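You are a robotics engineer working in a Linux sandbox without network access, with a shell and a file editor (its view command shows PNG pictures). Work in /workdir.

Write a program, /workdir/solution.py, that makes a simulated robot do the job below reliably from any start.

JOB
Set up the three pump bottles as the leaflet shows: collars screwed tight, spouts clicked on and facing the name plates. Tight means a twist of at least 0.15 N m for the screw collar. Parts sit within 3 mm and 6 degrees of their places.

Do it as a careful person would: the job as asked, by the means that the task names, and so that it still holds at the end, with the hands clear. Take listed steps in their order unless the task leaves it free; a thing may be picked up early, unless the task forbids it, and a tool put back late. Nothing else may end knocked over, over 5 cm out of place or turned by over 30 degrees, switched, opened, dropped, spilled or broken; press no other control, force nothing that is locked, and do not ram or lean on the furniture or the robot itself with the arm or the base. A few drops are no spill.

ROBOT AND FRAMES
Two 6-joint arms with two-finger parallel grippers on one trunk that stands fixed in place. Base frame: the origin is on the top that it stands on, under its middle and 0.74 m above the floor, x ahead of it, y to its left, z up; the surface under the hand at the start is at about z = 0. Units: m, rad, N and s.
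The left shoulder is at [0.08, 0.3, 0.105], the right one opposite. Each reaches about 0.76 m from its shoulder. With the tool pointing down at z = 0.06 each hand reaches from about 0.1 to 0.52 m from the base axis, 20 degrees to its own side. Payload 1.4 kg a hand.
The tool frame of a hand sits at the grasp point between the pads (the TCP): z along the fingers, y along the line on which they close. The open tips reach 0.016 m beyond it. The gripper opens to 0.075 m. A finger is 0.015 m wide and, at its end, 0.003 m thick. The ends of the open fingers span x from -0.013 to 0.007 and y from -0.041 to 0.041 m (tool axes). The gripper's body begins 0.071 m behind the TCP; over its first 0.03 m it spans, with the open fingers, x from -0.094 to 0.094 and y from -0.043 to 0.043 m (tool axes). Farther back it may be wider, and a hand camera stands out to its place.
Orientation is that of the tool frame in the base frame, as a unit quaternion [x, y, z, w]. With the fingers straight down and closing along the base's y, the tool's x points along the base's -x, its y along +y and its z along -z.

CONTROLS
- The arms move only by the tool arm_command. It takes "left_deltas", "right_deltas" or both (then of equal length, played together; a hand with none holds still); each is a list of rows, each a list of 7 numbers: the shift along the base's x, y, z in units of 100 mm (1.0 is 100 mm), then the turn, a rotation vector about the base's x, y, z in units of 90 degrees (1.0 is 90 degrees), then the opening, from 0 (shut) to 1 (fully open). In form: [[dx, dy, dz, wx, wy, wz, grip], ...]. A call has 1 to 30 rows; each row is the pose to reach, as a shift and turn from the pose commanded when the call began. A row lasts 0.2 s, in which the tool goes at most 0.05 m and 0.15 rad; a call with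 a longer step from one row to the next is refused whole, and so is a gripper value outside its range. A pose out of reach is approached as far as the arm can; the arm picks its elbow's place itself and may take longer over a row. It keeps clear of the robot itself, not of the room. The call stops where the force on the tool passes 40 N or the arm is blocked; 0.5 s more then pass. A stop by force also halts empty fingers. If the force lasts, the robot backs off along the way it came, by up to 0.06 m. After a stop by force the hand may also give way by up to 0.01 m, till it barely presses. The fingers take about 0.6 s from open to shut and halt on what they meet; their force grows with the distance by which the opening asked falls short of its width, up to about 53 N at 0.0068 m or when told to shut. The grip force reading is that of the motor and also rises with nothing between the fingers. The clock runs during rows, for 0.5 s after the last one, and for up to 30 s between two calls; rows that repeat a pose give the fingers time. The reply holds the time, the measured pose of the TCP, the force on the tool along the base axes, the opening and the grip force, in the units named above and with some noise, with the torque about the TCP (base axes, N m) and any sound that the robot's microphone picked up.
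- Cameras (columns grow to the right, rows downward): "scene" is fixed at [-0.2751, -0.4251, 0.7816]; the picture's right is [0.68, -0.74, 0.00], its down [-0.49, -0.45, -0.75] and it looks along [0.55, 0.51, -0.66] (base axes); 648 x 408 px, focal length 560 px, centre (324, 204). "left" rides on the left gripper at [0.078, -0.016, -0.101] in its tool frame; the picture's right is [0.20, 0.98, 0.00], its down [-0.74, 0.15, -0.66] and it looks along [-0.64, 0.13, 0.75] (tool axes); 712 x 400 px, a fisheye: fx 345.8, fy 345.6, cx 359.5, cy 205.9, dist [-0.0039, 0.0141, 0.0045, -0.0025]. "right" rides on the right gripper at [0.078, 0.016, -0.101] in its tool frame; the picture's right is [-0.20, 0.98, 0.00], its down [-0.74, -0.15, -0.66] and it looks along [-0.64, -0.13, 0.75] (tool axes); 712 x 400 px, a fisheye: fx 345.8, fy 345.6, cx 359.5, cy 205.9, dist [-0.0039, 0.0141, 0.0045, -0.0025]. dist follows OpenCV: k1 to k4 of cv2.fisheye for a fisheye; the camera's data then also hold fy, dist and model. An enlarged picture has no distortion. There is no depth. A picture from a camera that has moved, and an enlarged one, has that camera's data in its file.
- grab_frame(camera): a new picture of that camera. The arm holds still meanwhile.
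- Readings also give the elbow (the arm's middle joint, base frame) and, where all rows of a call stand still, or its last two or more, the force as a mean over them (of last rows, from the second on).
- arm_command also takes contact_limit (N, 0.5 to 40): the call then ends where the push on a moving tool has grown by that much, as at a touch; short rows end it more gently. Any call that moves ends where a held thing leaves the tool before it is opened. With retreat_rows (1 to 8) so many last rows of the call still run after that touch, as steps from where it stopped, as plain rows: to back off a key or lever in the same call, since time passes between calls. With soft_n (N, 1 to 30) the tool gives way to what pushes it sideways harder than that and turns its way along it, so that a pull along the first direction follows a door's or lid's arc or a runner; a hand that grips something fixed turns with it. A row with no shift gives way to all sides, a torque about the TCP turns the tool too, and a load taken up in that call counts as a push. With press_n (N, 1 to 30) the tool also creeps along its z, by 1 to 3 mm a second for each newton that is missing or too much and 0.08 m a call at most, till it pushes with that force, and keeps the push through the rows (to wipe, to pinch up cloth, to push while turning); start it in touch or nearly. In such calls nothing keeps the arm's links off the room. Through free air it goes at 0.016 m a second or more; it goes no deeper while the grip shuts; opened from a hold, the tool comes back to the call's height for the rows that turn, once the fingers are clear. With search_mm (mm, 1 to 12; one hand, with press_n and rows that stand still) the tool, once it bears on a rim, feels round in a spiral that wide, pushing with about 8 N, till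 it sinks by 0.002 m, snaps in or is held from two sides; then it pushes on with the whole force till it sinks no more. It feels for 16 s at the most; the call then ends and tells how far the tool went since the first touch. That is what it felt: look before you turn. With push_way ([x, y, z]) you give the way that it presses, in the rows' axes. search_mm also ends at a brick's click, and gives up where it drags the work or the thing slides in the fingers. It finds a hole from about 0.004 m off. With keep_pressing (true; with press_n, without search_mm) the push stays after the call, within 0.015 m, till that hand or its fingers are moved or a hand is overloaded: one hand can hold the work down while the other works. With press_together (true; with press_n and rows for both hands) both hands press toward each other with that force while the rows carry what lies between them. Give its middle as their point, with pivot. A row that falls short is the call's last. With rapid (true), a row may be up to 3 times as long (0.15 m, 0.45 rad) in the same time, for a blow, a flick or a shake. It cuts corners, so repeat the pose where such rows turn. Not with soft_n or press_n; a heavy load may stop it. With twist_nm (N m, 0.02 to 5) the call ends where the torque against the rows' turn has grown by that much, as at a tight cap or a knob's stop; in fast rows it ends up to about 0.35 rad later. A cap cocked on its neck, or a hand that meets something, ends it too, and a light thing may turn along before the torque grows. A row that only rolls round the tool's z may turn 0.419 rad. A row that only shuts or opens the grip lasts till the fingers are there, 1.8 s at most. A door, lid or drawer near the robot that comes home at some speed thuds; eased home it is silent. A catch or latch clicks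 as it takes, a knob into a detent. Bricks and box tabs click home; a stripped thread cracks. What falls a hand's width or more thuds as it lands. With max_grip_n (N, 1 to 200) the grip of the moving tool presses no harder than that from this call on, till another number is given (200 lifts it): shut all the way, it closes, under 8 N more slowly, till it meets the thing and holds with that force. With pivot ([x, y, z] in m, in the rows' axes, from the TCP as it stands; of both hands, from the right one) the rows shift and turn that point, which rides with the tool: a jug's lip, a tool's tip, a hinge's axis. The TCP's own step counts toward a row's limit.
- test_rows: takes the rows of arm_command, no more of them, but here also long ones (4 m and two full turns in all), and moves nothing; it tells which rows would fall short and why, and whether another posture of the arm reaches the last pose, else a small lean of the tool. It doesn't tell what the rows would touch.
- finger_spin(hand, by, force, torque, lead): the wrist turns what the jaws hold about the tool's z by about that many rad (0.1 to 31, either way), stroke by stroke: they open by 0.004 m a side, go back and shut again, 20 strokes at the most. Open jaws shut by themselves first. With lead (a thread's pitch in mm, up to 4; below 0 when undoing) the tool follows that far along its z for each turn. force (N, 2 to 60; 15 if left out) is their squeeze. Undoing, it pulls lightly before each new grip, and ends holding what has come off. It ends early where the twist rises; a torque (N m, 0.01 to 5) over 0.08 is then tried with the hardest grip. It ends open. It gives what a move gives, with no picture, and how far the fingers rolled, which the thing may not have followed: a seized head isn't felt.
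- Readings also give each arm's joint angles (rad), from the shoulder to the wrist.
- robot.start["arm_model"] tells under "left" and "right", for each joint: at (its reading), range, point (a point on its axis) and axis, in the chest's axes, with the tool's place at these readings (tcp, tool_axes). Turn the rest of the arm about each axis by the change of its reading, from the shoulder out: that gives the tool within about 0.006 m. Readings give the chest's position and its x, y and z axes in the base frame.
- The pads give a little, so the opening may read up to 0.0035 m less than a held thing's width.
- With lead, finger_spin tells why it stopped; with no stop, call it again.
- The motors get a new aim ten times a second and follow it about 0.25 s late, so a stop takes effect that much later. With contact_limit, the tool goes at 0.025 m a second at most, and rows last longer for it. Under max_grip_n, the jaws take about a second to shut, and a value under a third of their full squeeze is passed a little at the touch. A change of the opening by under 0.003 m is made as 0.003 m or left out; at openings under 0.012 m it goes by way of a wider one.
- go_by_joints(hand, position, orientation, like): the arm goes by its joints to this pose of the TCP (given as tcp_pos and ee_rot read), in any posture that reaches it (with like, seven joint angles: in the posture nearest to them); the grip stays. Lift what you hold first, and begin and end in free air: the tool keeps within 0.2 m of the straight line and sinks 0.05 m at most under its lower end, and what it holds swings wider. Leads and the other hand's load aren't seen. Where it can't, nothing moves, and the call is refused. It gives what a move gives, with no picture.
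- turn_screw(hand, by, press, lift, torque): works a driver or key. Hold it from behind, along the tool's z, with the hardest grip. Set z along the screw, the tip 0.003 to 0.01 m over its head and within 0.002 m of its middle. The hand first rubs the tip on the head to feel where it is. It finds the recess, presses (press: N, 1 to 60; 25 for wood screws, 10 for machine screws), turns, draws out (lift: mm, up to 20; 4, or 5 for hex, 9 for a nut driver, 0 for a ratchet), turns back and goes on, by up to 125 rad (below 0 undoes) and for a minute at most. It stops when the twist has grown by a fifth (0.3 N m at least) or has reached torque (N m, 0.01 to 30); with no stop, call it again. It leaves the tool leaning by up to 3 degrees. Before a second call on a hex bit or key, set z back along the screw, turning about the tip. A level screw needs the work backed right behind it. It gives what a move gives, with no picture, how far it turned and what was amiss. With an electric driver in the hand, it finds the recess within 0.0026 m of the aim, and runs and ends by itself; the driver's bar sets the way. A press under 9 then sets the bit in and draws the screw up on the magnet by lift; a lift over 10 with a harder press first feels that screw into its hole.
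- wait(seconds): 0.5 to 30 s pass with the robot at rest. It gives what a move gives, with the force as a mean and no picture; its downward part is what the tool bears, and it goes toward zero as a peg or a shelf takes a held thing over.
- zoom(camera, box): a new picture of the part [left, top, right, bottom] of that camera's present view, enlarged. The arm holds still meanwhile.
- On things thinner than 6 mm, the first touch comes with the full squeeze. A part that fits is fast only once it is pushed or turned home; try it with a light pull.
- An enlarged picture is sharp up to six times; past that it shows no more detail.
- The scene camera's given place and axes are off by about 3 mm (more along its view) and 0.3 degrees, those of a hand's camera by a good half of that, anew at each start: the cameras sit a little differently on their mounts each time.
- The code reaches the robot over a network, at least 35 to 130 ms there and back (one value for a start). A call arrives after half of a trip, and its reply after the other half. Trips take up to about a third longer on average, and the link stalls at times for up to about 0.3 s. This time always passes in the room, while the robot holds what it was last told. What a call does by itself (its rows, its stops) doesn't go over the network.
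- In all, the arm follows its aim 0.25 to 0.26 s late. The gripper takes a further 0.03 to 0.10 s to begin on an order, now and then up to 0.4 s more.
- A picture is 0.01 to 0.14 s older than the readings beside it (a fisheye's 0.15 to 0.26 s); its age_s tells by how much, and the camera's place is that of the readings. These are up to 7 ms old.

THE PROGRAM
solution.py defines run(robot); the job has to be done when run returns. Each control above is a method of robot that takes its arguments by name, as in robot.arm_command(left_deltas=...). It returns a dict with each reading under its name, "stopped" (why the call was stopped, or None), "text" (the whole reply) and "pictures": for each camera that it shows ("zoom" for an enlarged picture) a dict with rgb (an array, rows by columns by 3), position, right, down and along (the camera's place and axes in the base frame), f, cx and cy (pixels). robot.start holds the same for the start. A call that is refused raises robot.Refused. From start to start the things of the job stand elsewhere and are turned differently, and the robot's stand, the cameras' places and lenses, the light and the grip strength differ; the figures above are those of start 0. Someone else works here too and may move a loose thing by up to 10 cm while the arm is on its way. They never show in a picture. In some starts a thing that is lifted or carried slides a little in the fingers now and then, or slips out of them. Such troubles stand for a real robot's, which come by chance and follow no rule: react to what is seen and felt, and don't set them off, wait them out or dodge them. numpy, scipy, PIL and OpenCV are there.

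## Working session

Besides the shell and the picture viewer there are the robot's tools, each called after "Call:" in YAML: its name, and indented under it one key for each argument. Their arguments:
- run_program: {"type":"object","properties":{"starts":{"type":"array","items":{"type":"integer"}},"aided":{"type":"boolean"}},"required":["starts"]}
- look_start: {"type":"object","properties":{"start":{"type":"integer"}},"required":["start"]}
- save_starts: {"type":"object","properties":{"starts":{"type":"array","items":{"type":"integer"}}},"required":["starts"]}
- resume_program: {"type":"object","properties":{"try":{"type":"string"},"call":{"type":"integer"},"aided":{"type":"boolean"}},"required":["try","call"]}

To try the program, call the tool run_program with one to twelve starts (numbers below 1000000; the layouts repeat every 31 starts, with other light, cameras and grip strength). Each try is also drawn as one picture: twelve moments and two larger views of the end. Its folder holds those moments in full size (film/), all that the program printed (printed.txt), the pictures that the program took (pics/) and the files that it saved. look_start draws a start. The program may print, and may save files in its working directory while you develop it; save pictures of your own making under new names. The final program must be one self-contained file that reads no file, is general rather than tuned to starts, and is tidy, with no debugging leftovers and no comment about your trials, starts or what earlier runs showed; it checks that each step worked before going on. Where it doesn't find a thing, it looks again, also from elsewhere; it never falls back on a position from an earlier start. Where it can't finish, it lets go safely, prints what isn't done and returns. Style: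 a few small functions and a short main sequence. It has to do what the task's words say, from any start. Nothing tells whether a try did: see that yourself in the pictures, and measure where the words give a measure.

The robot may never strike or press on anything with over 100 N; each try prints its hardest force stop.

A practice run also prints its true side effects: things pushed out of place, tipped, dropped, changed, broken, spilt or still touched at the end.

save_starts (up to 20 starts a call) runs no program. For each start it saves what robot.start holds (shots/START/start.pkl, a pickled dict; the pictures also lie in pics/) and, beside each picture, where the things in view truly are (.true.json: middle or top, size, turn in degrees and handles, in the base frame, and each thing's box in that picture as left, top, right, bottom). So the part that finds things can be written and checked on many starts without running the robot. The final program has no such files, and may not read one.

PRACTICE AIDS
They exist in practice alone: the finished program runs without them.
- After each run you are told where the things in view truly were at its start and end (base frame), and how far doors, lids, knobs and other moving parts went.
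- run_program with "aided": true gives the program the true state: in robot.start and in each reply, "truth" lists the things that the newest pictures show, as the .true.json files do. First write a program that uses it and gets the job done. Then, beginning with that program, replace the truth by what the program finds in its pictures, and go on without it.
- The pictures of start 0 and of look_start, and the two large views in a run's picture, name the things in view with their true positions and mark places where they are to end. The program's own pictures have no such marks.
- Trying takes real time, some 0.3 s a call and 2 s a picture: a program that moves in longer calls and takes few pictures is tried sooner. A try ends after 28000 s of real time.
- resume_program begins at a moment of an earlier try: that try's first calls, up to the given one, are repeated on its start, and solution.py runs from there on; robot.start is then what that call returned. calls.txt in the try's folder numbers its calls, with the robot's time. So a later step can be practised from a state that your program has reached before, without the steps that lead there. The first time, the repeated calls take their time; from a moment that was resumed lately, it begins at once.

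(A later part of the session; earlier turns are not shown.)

View /tmp/m.png

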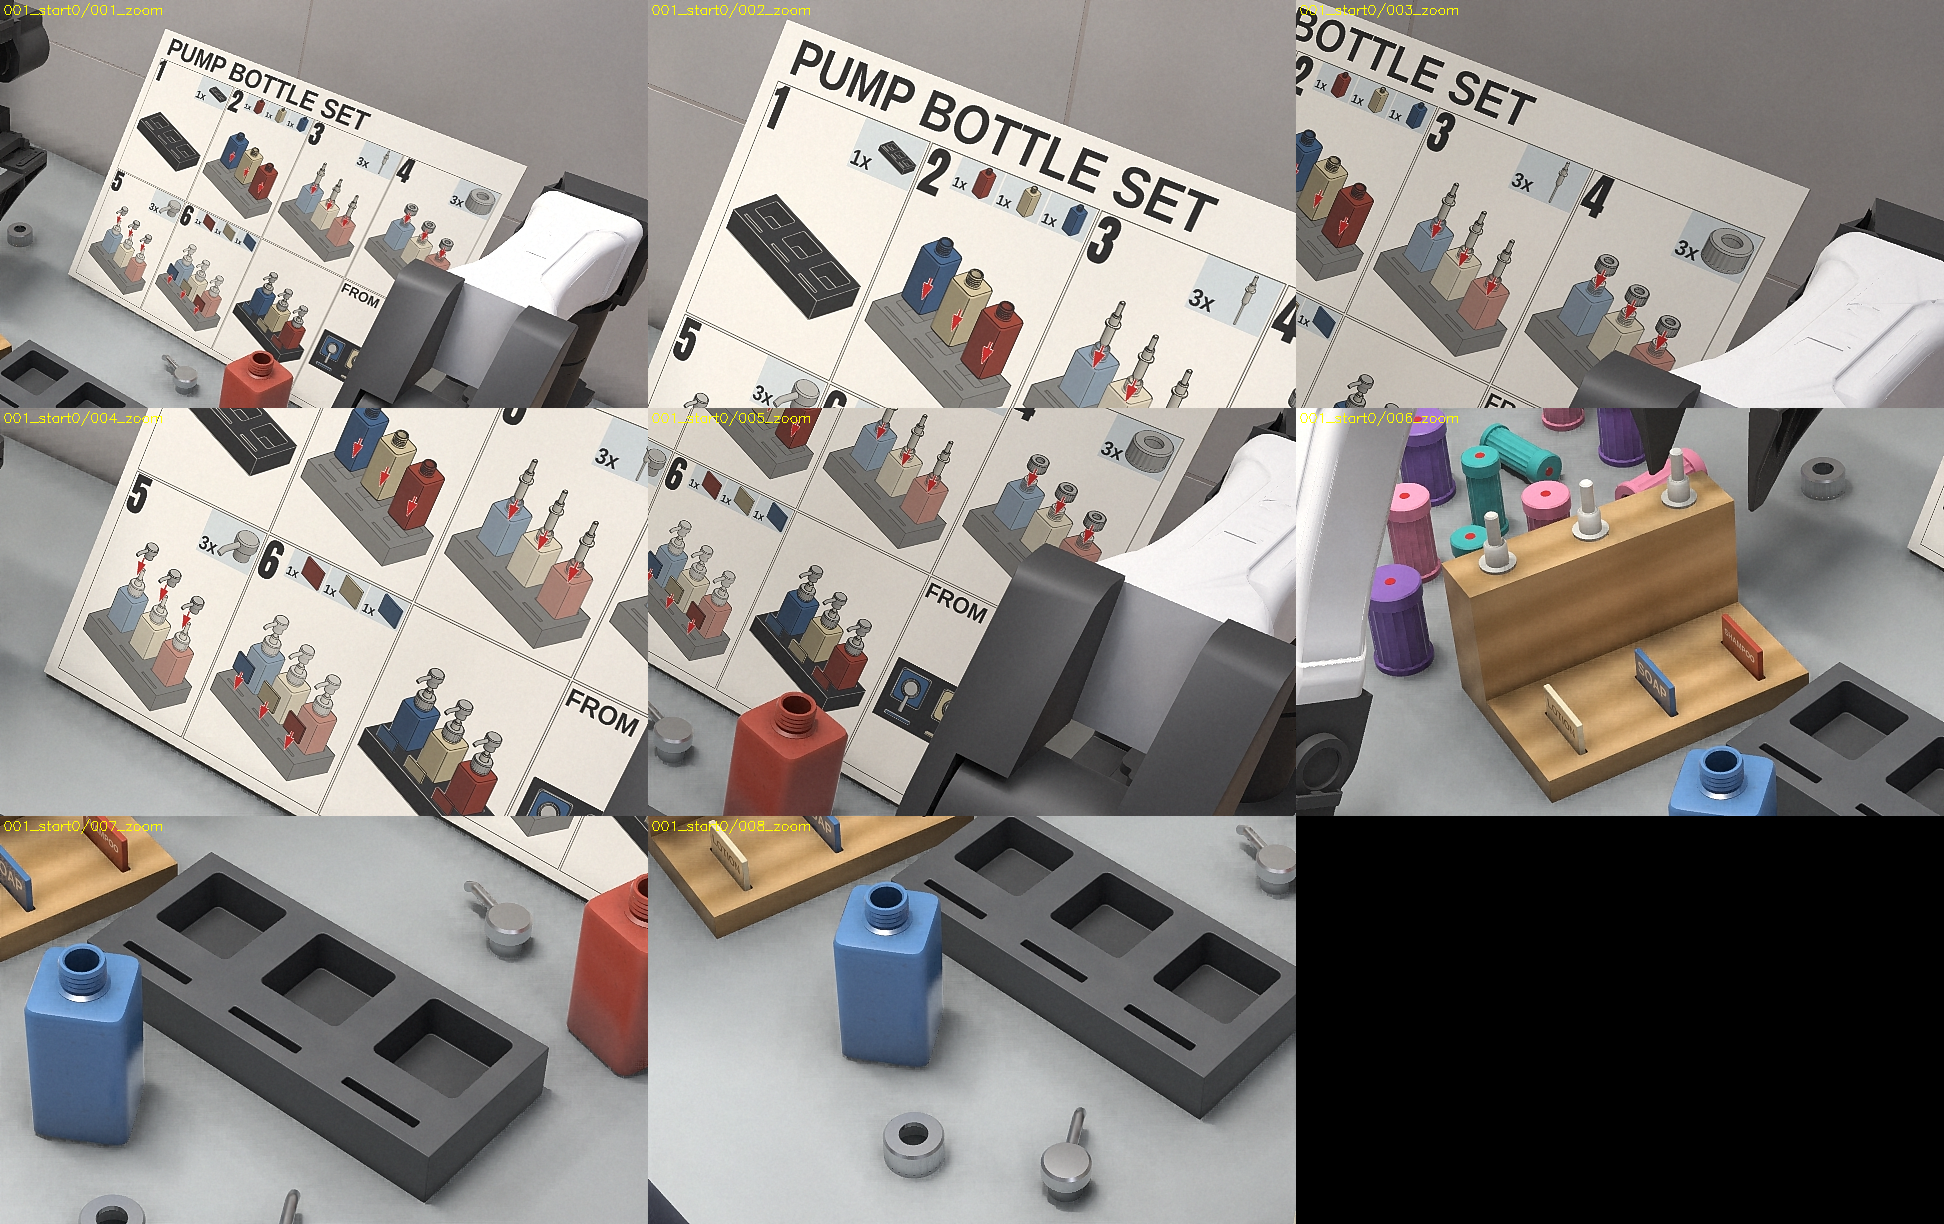

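View /tmp/m2.png

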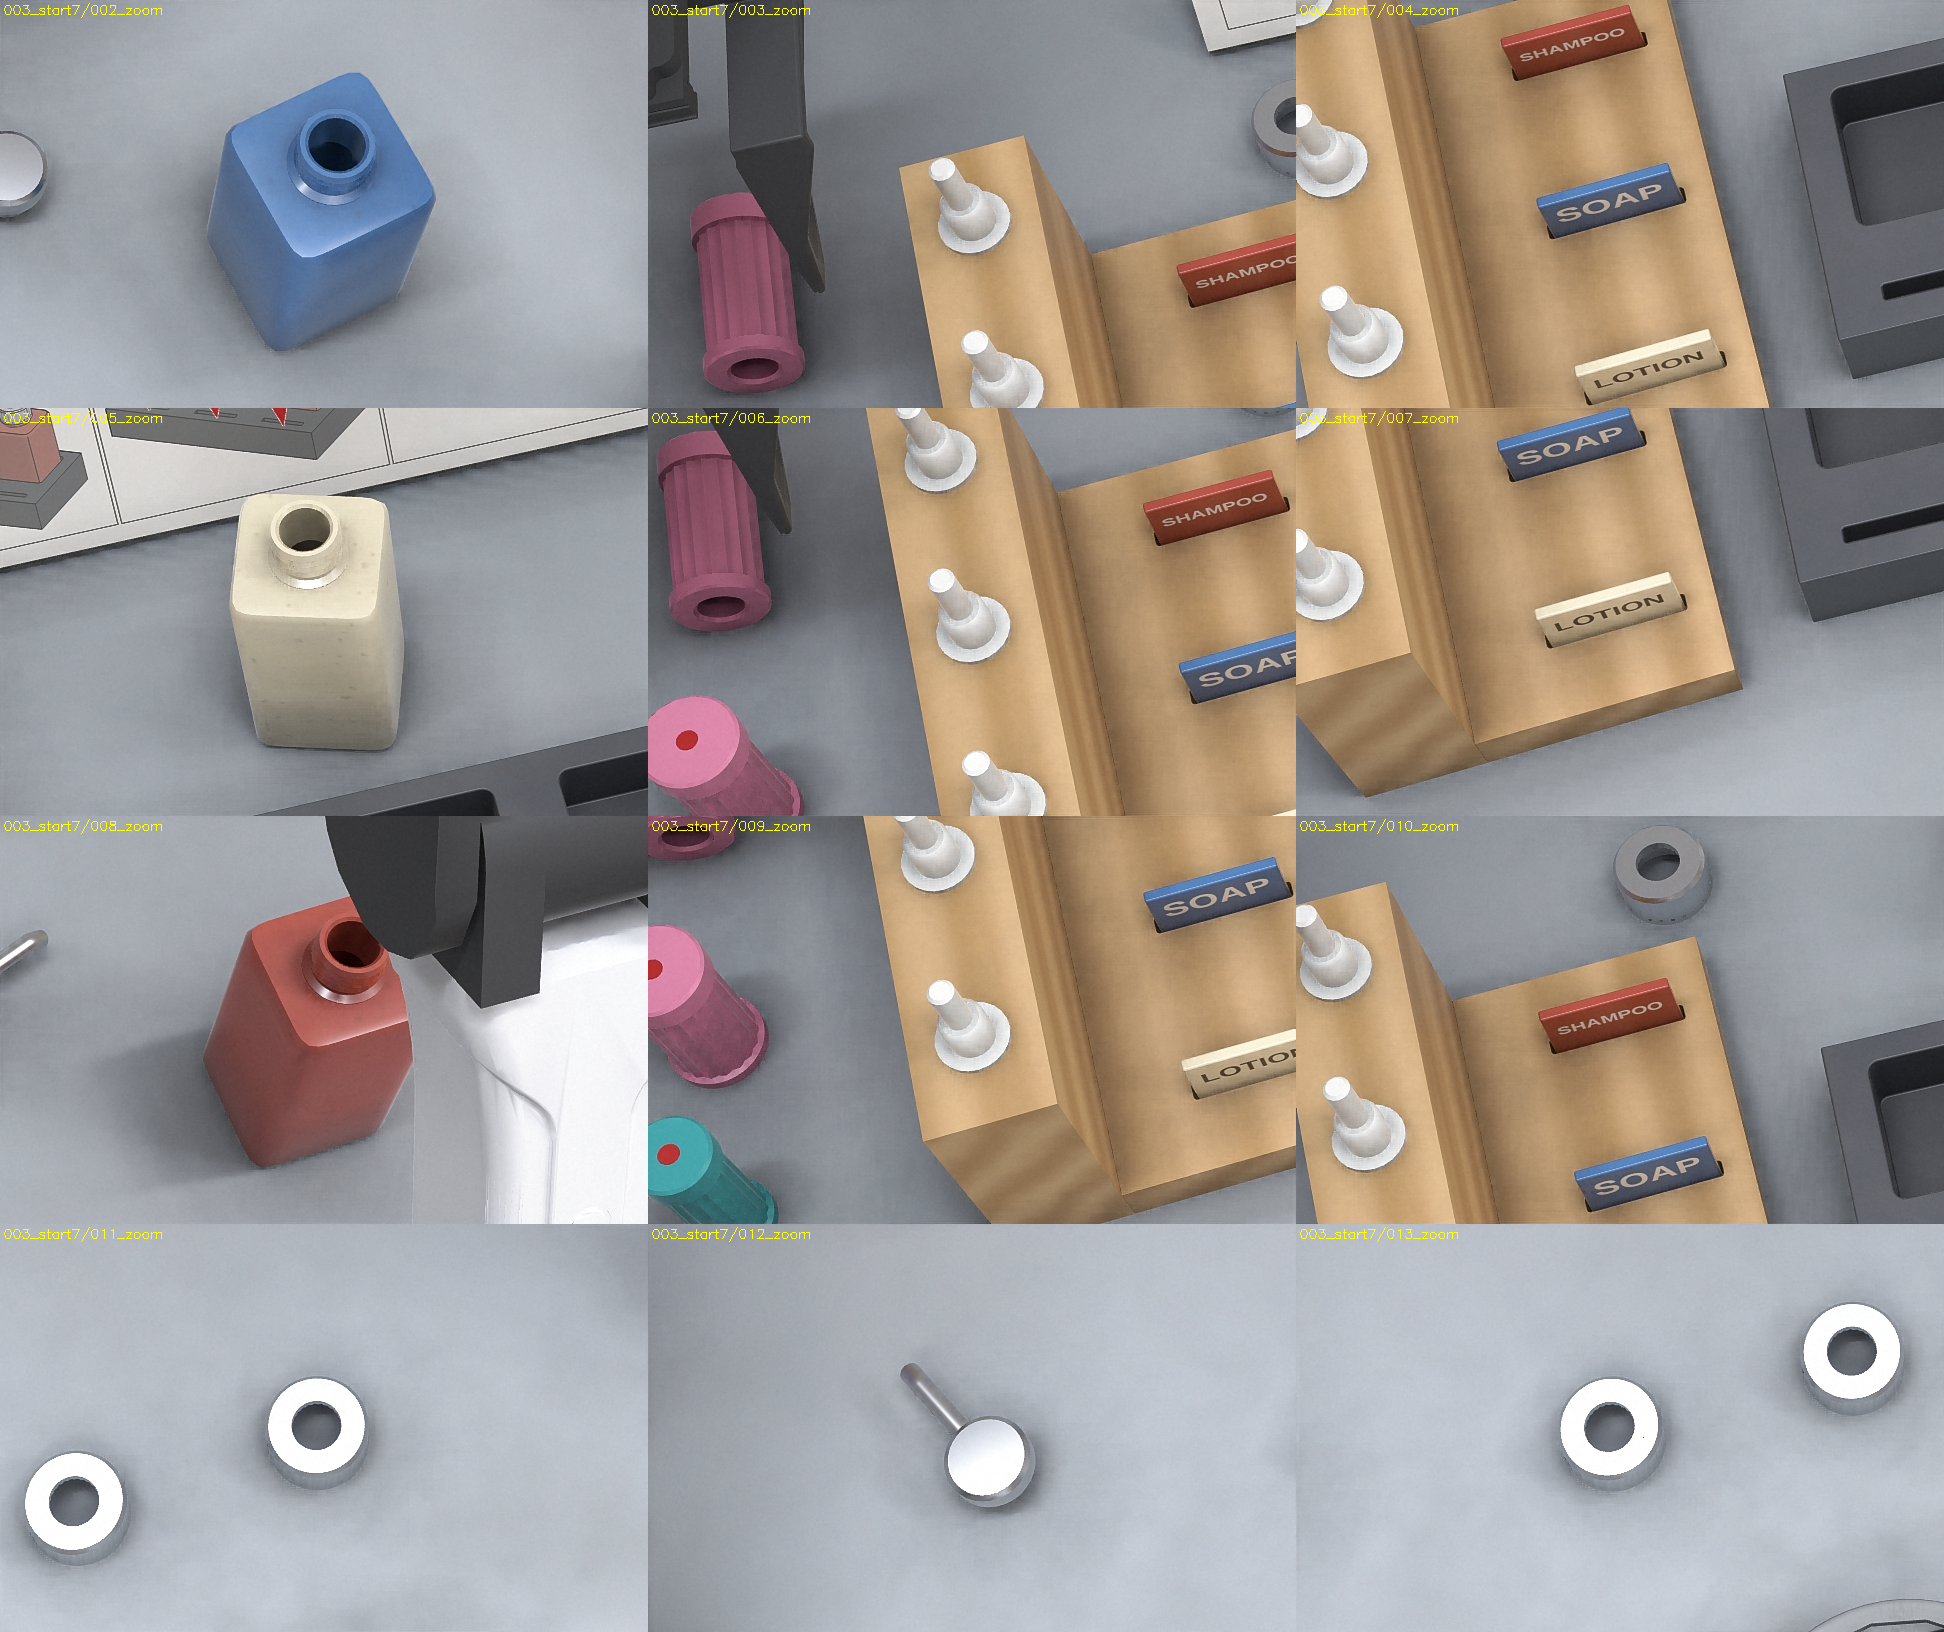

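```bash
mkdir -p /workdir/src /workdir/old; cd /workdir; python3 arm3.py 2>&1 | tail -40; python3 -c "
import pickle
b=pickle.load(open('ba.pkl','rb')); print(type(b), len(b)); print({k:round(float(v),2) for k,v in b[0].items()})
L=pickle.load(open('runs/005_start7/log.pkl','rb'))
import numpy as np
np.set_printoptions(precision=3,suppress=True)
for e in L[-8:]:
    r=e['r']; print(e['tag'],r['left_tcp_pos'],r['left_ft_force'],r['left_ft_torque'],np.degrees(r['left_joint angles']), r.get('left_mean force'))
print(L[-1]['r'].keys())
for e in L:
    if e['tag']=='hz': print({k:v for k,v in e['r']['pictures']['zoom'].items() if k!='rgb'}); break
for e in L:
    if e['tag']=='hand': print({k:v for k,v in e['r']['pictures']['left'].items() if k!='rgb'}); break
"
```

```text
7 left offs 16 rms [ 1.36  2.82  1.40  0.09  0.22  0.21] off [-2.43  2.06 -0.85  3.32 -0.75 -4.38] mount [-2.36  0.18 -1.31  0.22  0.23  0.00]
7 left grav 16 rms [ 0.99  2.82  0.53  0.21  0.20  0.21] off [-2.42  3.20 -2.11  3.43 -0.49 -4.37] mount [-1.66 -0.11  0.44  0.54  0.26  0.00]
        grav [ 0.00 -0.16  0.12  0.79 -0.09  0.15] fr [-0.00 -0.00  0.00 -0.00  0.00 -0.00] base [ 0.00  0.00 -0.00 -0.00  0.00 -0.00]
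7 left fric 16 rms [ 0.91  2.02  0.46  0.26  0.13  0.08] off [-2.32  3.11 -1.21  3.25 -0.53 -4.43] mount [-2.18 -0.54 -0.35  0.61  0.10  0.01]
        grav [-0.00 -0.14 -0.02  0.98 -0.04  0.12] fr [-0.66 -0.07  0.03  0.01  0.38 -0.08] base [ 0.00  0.00 -0.00 -0.00  0.00 -0.00]
7 left base 16 rms [ 0.26  0.29  0.17  0.06  0.05  0.05] off [-2.57  0.32 -0.89  4.75 -0.80 -1.92] mount [-1.80  0.23 -0.65  0.24  0.03  0.46]
        grav [ 0.00  0.05  0.11  0.31 -0.07  0.09] fr [-0.43 -0.08 -0.03 -0.04 -0.07 -0.13] base [ 7.46  1.61 -6.53 -0.18 -0.68 -2.25]
[ 0.00  6.10  5.32  0.45  0.01 -0.00] [ 0.00  1.37  0.15  0.17  0.03  0.00]
7 right offs 20 rms [ 1.32  1.97  2.52  0.17  0.22  0.22] off [-0.59  2.22 -0.66  1.67  2.29 -1.76] mount [-1.01 -1.12 -4.62 -0.07 -0.08  0.00]
7 right grav 20 rms [ 1.43  1.90  0.77  0.28  0.18  0.20] off [-0.67  3.80 -2.86  1.86  2.16 -1.84] mount [-0.49 -0.92 -6.16  0.14 -0.13  0.00]
        grav [-0.00 -0.20  0.39 -0.55  1.59 -0.13] fr [-0.00 -0.00  0.00  0.00 -0.00 -0.00] base [ 0.00  0.00  0.00 -0.00  0.00  0.00]
7 right fric 20 rms [ 0.75  1.16  0.61  0.27  0.18  0.17] off [-0.69  3.59 -2.25  2.02  2.16 -1.98] mount [ 0.08  0.46 -4.65  0.10  0.01 -0.00]
        grav [ 0.00 -0.17  0.21 -0.31  0.70 -0.22] fr [-0.71 -0.10 -0.03  0.08 -0.29 -0.06] base [ 0.00  0.00  0.00 -0.00  0.00  0.00]
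7 right base 20 rms [ 0.35  0.37  0.47  0.11  0.09  0.08] off [-1.35  0.60  0.35  2.81  2.05 -0.54] mount [-2.24 -0.53  1.40 -0.07 -0.06 -0.13]
        grav [-0.00  0.04 -0.00  0.34  0.53 -0.20] fr [-0.39 -0.13 -0.06 -0.02 -0.26 -0.05] base [ 4.62  0.89 -0.24  0.37 -0.98  1.84]
[ 0.00  6.67  5.45  0.52 -0.01  0.00] [ 0.00  1.61  0.22  0.20  0.03  0.01]
5 left offs 17 rms [ 1.77  1.60  0.88  0.25  0.34  0.19] off [ 2.98 -0.37  0.22 -2.79  3.66  2.23] mount [-4.11  3.50  1.73  0.15  0.30 -0.01]
5 left grav 17 rms [ 1.64  1.56  0.53  0.38  0.22  0.19] off [ 2.97 -1.09 -0.40 -2.81  3.63  2.21] mount [-4.17  3.19  1.08  0.10  0.26 -0.01]
        grav [ 0.00  0.09  0.18 -0.59  0.35  0.16] fr [-0.00  0.00  0.00  0.00  0.00 -0.00] base [-0.00 -0.00  0.00  0.00 -0.00  0.00]
5 left fric 17 rms [ 1.61  1.72  0.55  0.36  0.24  0.11] off [ 3.01 -1.19 -0.23 -2.75  3.63  2.29] mount [-5.09  2.96  1.96  0.10  0.16 -0.01]
        grav [-0.00  0.09  0.14 -0.31  0.13  0.04] fr [-0.23  0.03 -0.00 -0.04  0.22 -0.13] base [-0.00 -0.00  0.00  0.00 -0.00  0.00]
5 left base 17 rms [ 0.26  0.28  0.46  0.06  0.12  0.06] off [ 1.49  0.34  0.17 -3.56  2.37 -0.18] mount [-4.44  1.76  4.87  0.12  0.21  0.02]
        grav [ 0.00  0.04  0.06  0.21  0.38  0.10] fr [-0.48 -0.03 -0.05 -0.10 -0.15 -0.16] base [-5.10 -7.09  5.32 -0.30 -0.80  1.22]
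[ 0.00  6.24  5.43  0.50  0.03 -0.00] [ 0.00  1.56  0.21  0.18  0.03  0.01]
5 right offs 17 rms [ 1.26  3.75  2.80  0.24  0.29  0.29] off [-1.58  3.84 -1.73  4.66  1.74 -1.99] mount [-1.39 -4.17 -4.65 -0.05 -0.28  0.01]
5 right grav 17 rms [ 1.12  3.95  0.79  0.45  0.30  0.28] off [-1.57  5.91 -4.47  4.61  1.77 -2.00] mount [-1.16 -4.55 -7.08  0.05 -0.31  0.01]
        grav [-0.00 -0.33  0.60 -0.88  0.85 -0.24] fr [-0.00 -0.00  0.00 -0.00  0.00 -0.00] base [ 0.00  0.00  0.00 -0.00  0.00  0.00]
5 right fric 17 rms [ 0.85  3.48  0.84  0.46  0.31  0.12] off [-1.60  6.11 -3.59  5.19  1.72 -2.19] mount [ 0.46 -2.77 -4.39  0.03 -0.29  0.01]
        grav [-0.00 -0.30  0.23 -0.60  0.72  0.00] fr [-0.87 -0.07  0.05  0.02 -0.02 -0.00] base [ 0.00  0.00  0.00 -0.00  0.00  0.00]
5 right base 17 rms [ 0.35  0.38  0.30  0.12  0.12  0.07] off [-2.80  0.60  1.41  4.78  1.18 -0.04] mount [-0.16  0.34 -0.16 -0.03 -0.24 -0.01]
        grav [-0.00  0.04 -0.05  0.40  0.42 -0.09] fr [-0.51 -0.07  0.00 -0.03 -0.19 -0.08] base [ 9.03 -0.90 -1.48 -0.49 -0.88  3.12]
[ 0.00  6.04  5.52  0.56 -0.02  0.00] [ 0.00  1.25  0.20  0.19  0.02  0.00]
<class 'tuple'> 3
{'ta': 99.78, 'tb': 229.87, 'th': 33.65, 'pa': 52.18, 'px': 13.91, 'pp': 75.07, 'sx': -37.0, 'sa': 5.41, 'sb': 45.65, 'ra': 180.0, 'rb': 125.01, 'rt': 40.06, 'rl': 17.78, 'rh': 98.0, 'bw': 48.89, 'bh': 87.96, 'br': 5.64, 'nr': 11.43, 'nh': 103.98, 'ni': 8.02, 'fr': 11.18, 'f0': 90.11, 'f1': 90.15, 'ur': 6.88, 'uh': 103.94, 'sr': 3.96, 'sh': 124.01, 'cr': 15.69, 'ch': 16.71, 'cc': 0.82, 'ci': 7.27, 'hr': 12.36, 'h0': 11.76, 'h1': 22.41, 'hc': 0.86, 'kr': 8.94, 'zr': 2.5, 'zh': 17.12, 'zl': 35.0, 'la': 43.66, 'lb': 3.92, 'lh': 31.72}Traceback (most recent call last):
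  File "<string>", line 8, in <module>
    r=e['r']; print(e['tag'],r['left_tcp_pos'],r['left_ft_force'],r['left_ft_torque'],np.degrees(r['left_joint angles']), r.get('left_mean force'))
                             ~^^^^^^^^^^^^^^^^
KeyError: 'left_tcp_pos'
```

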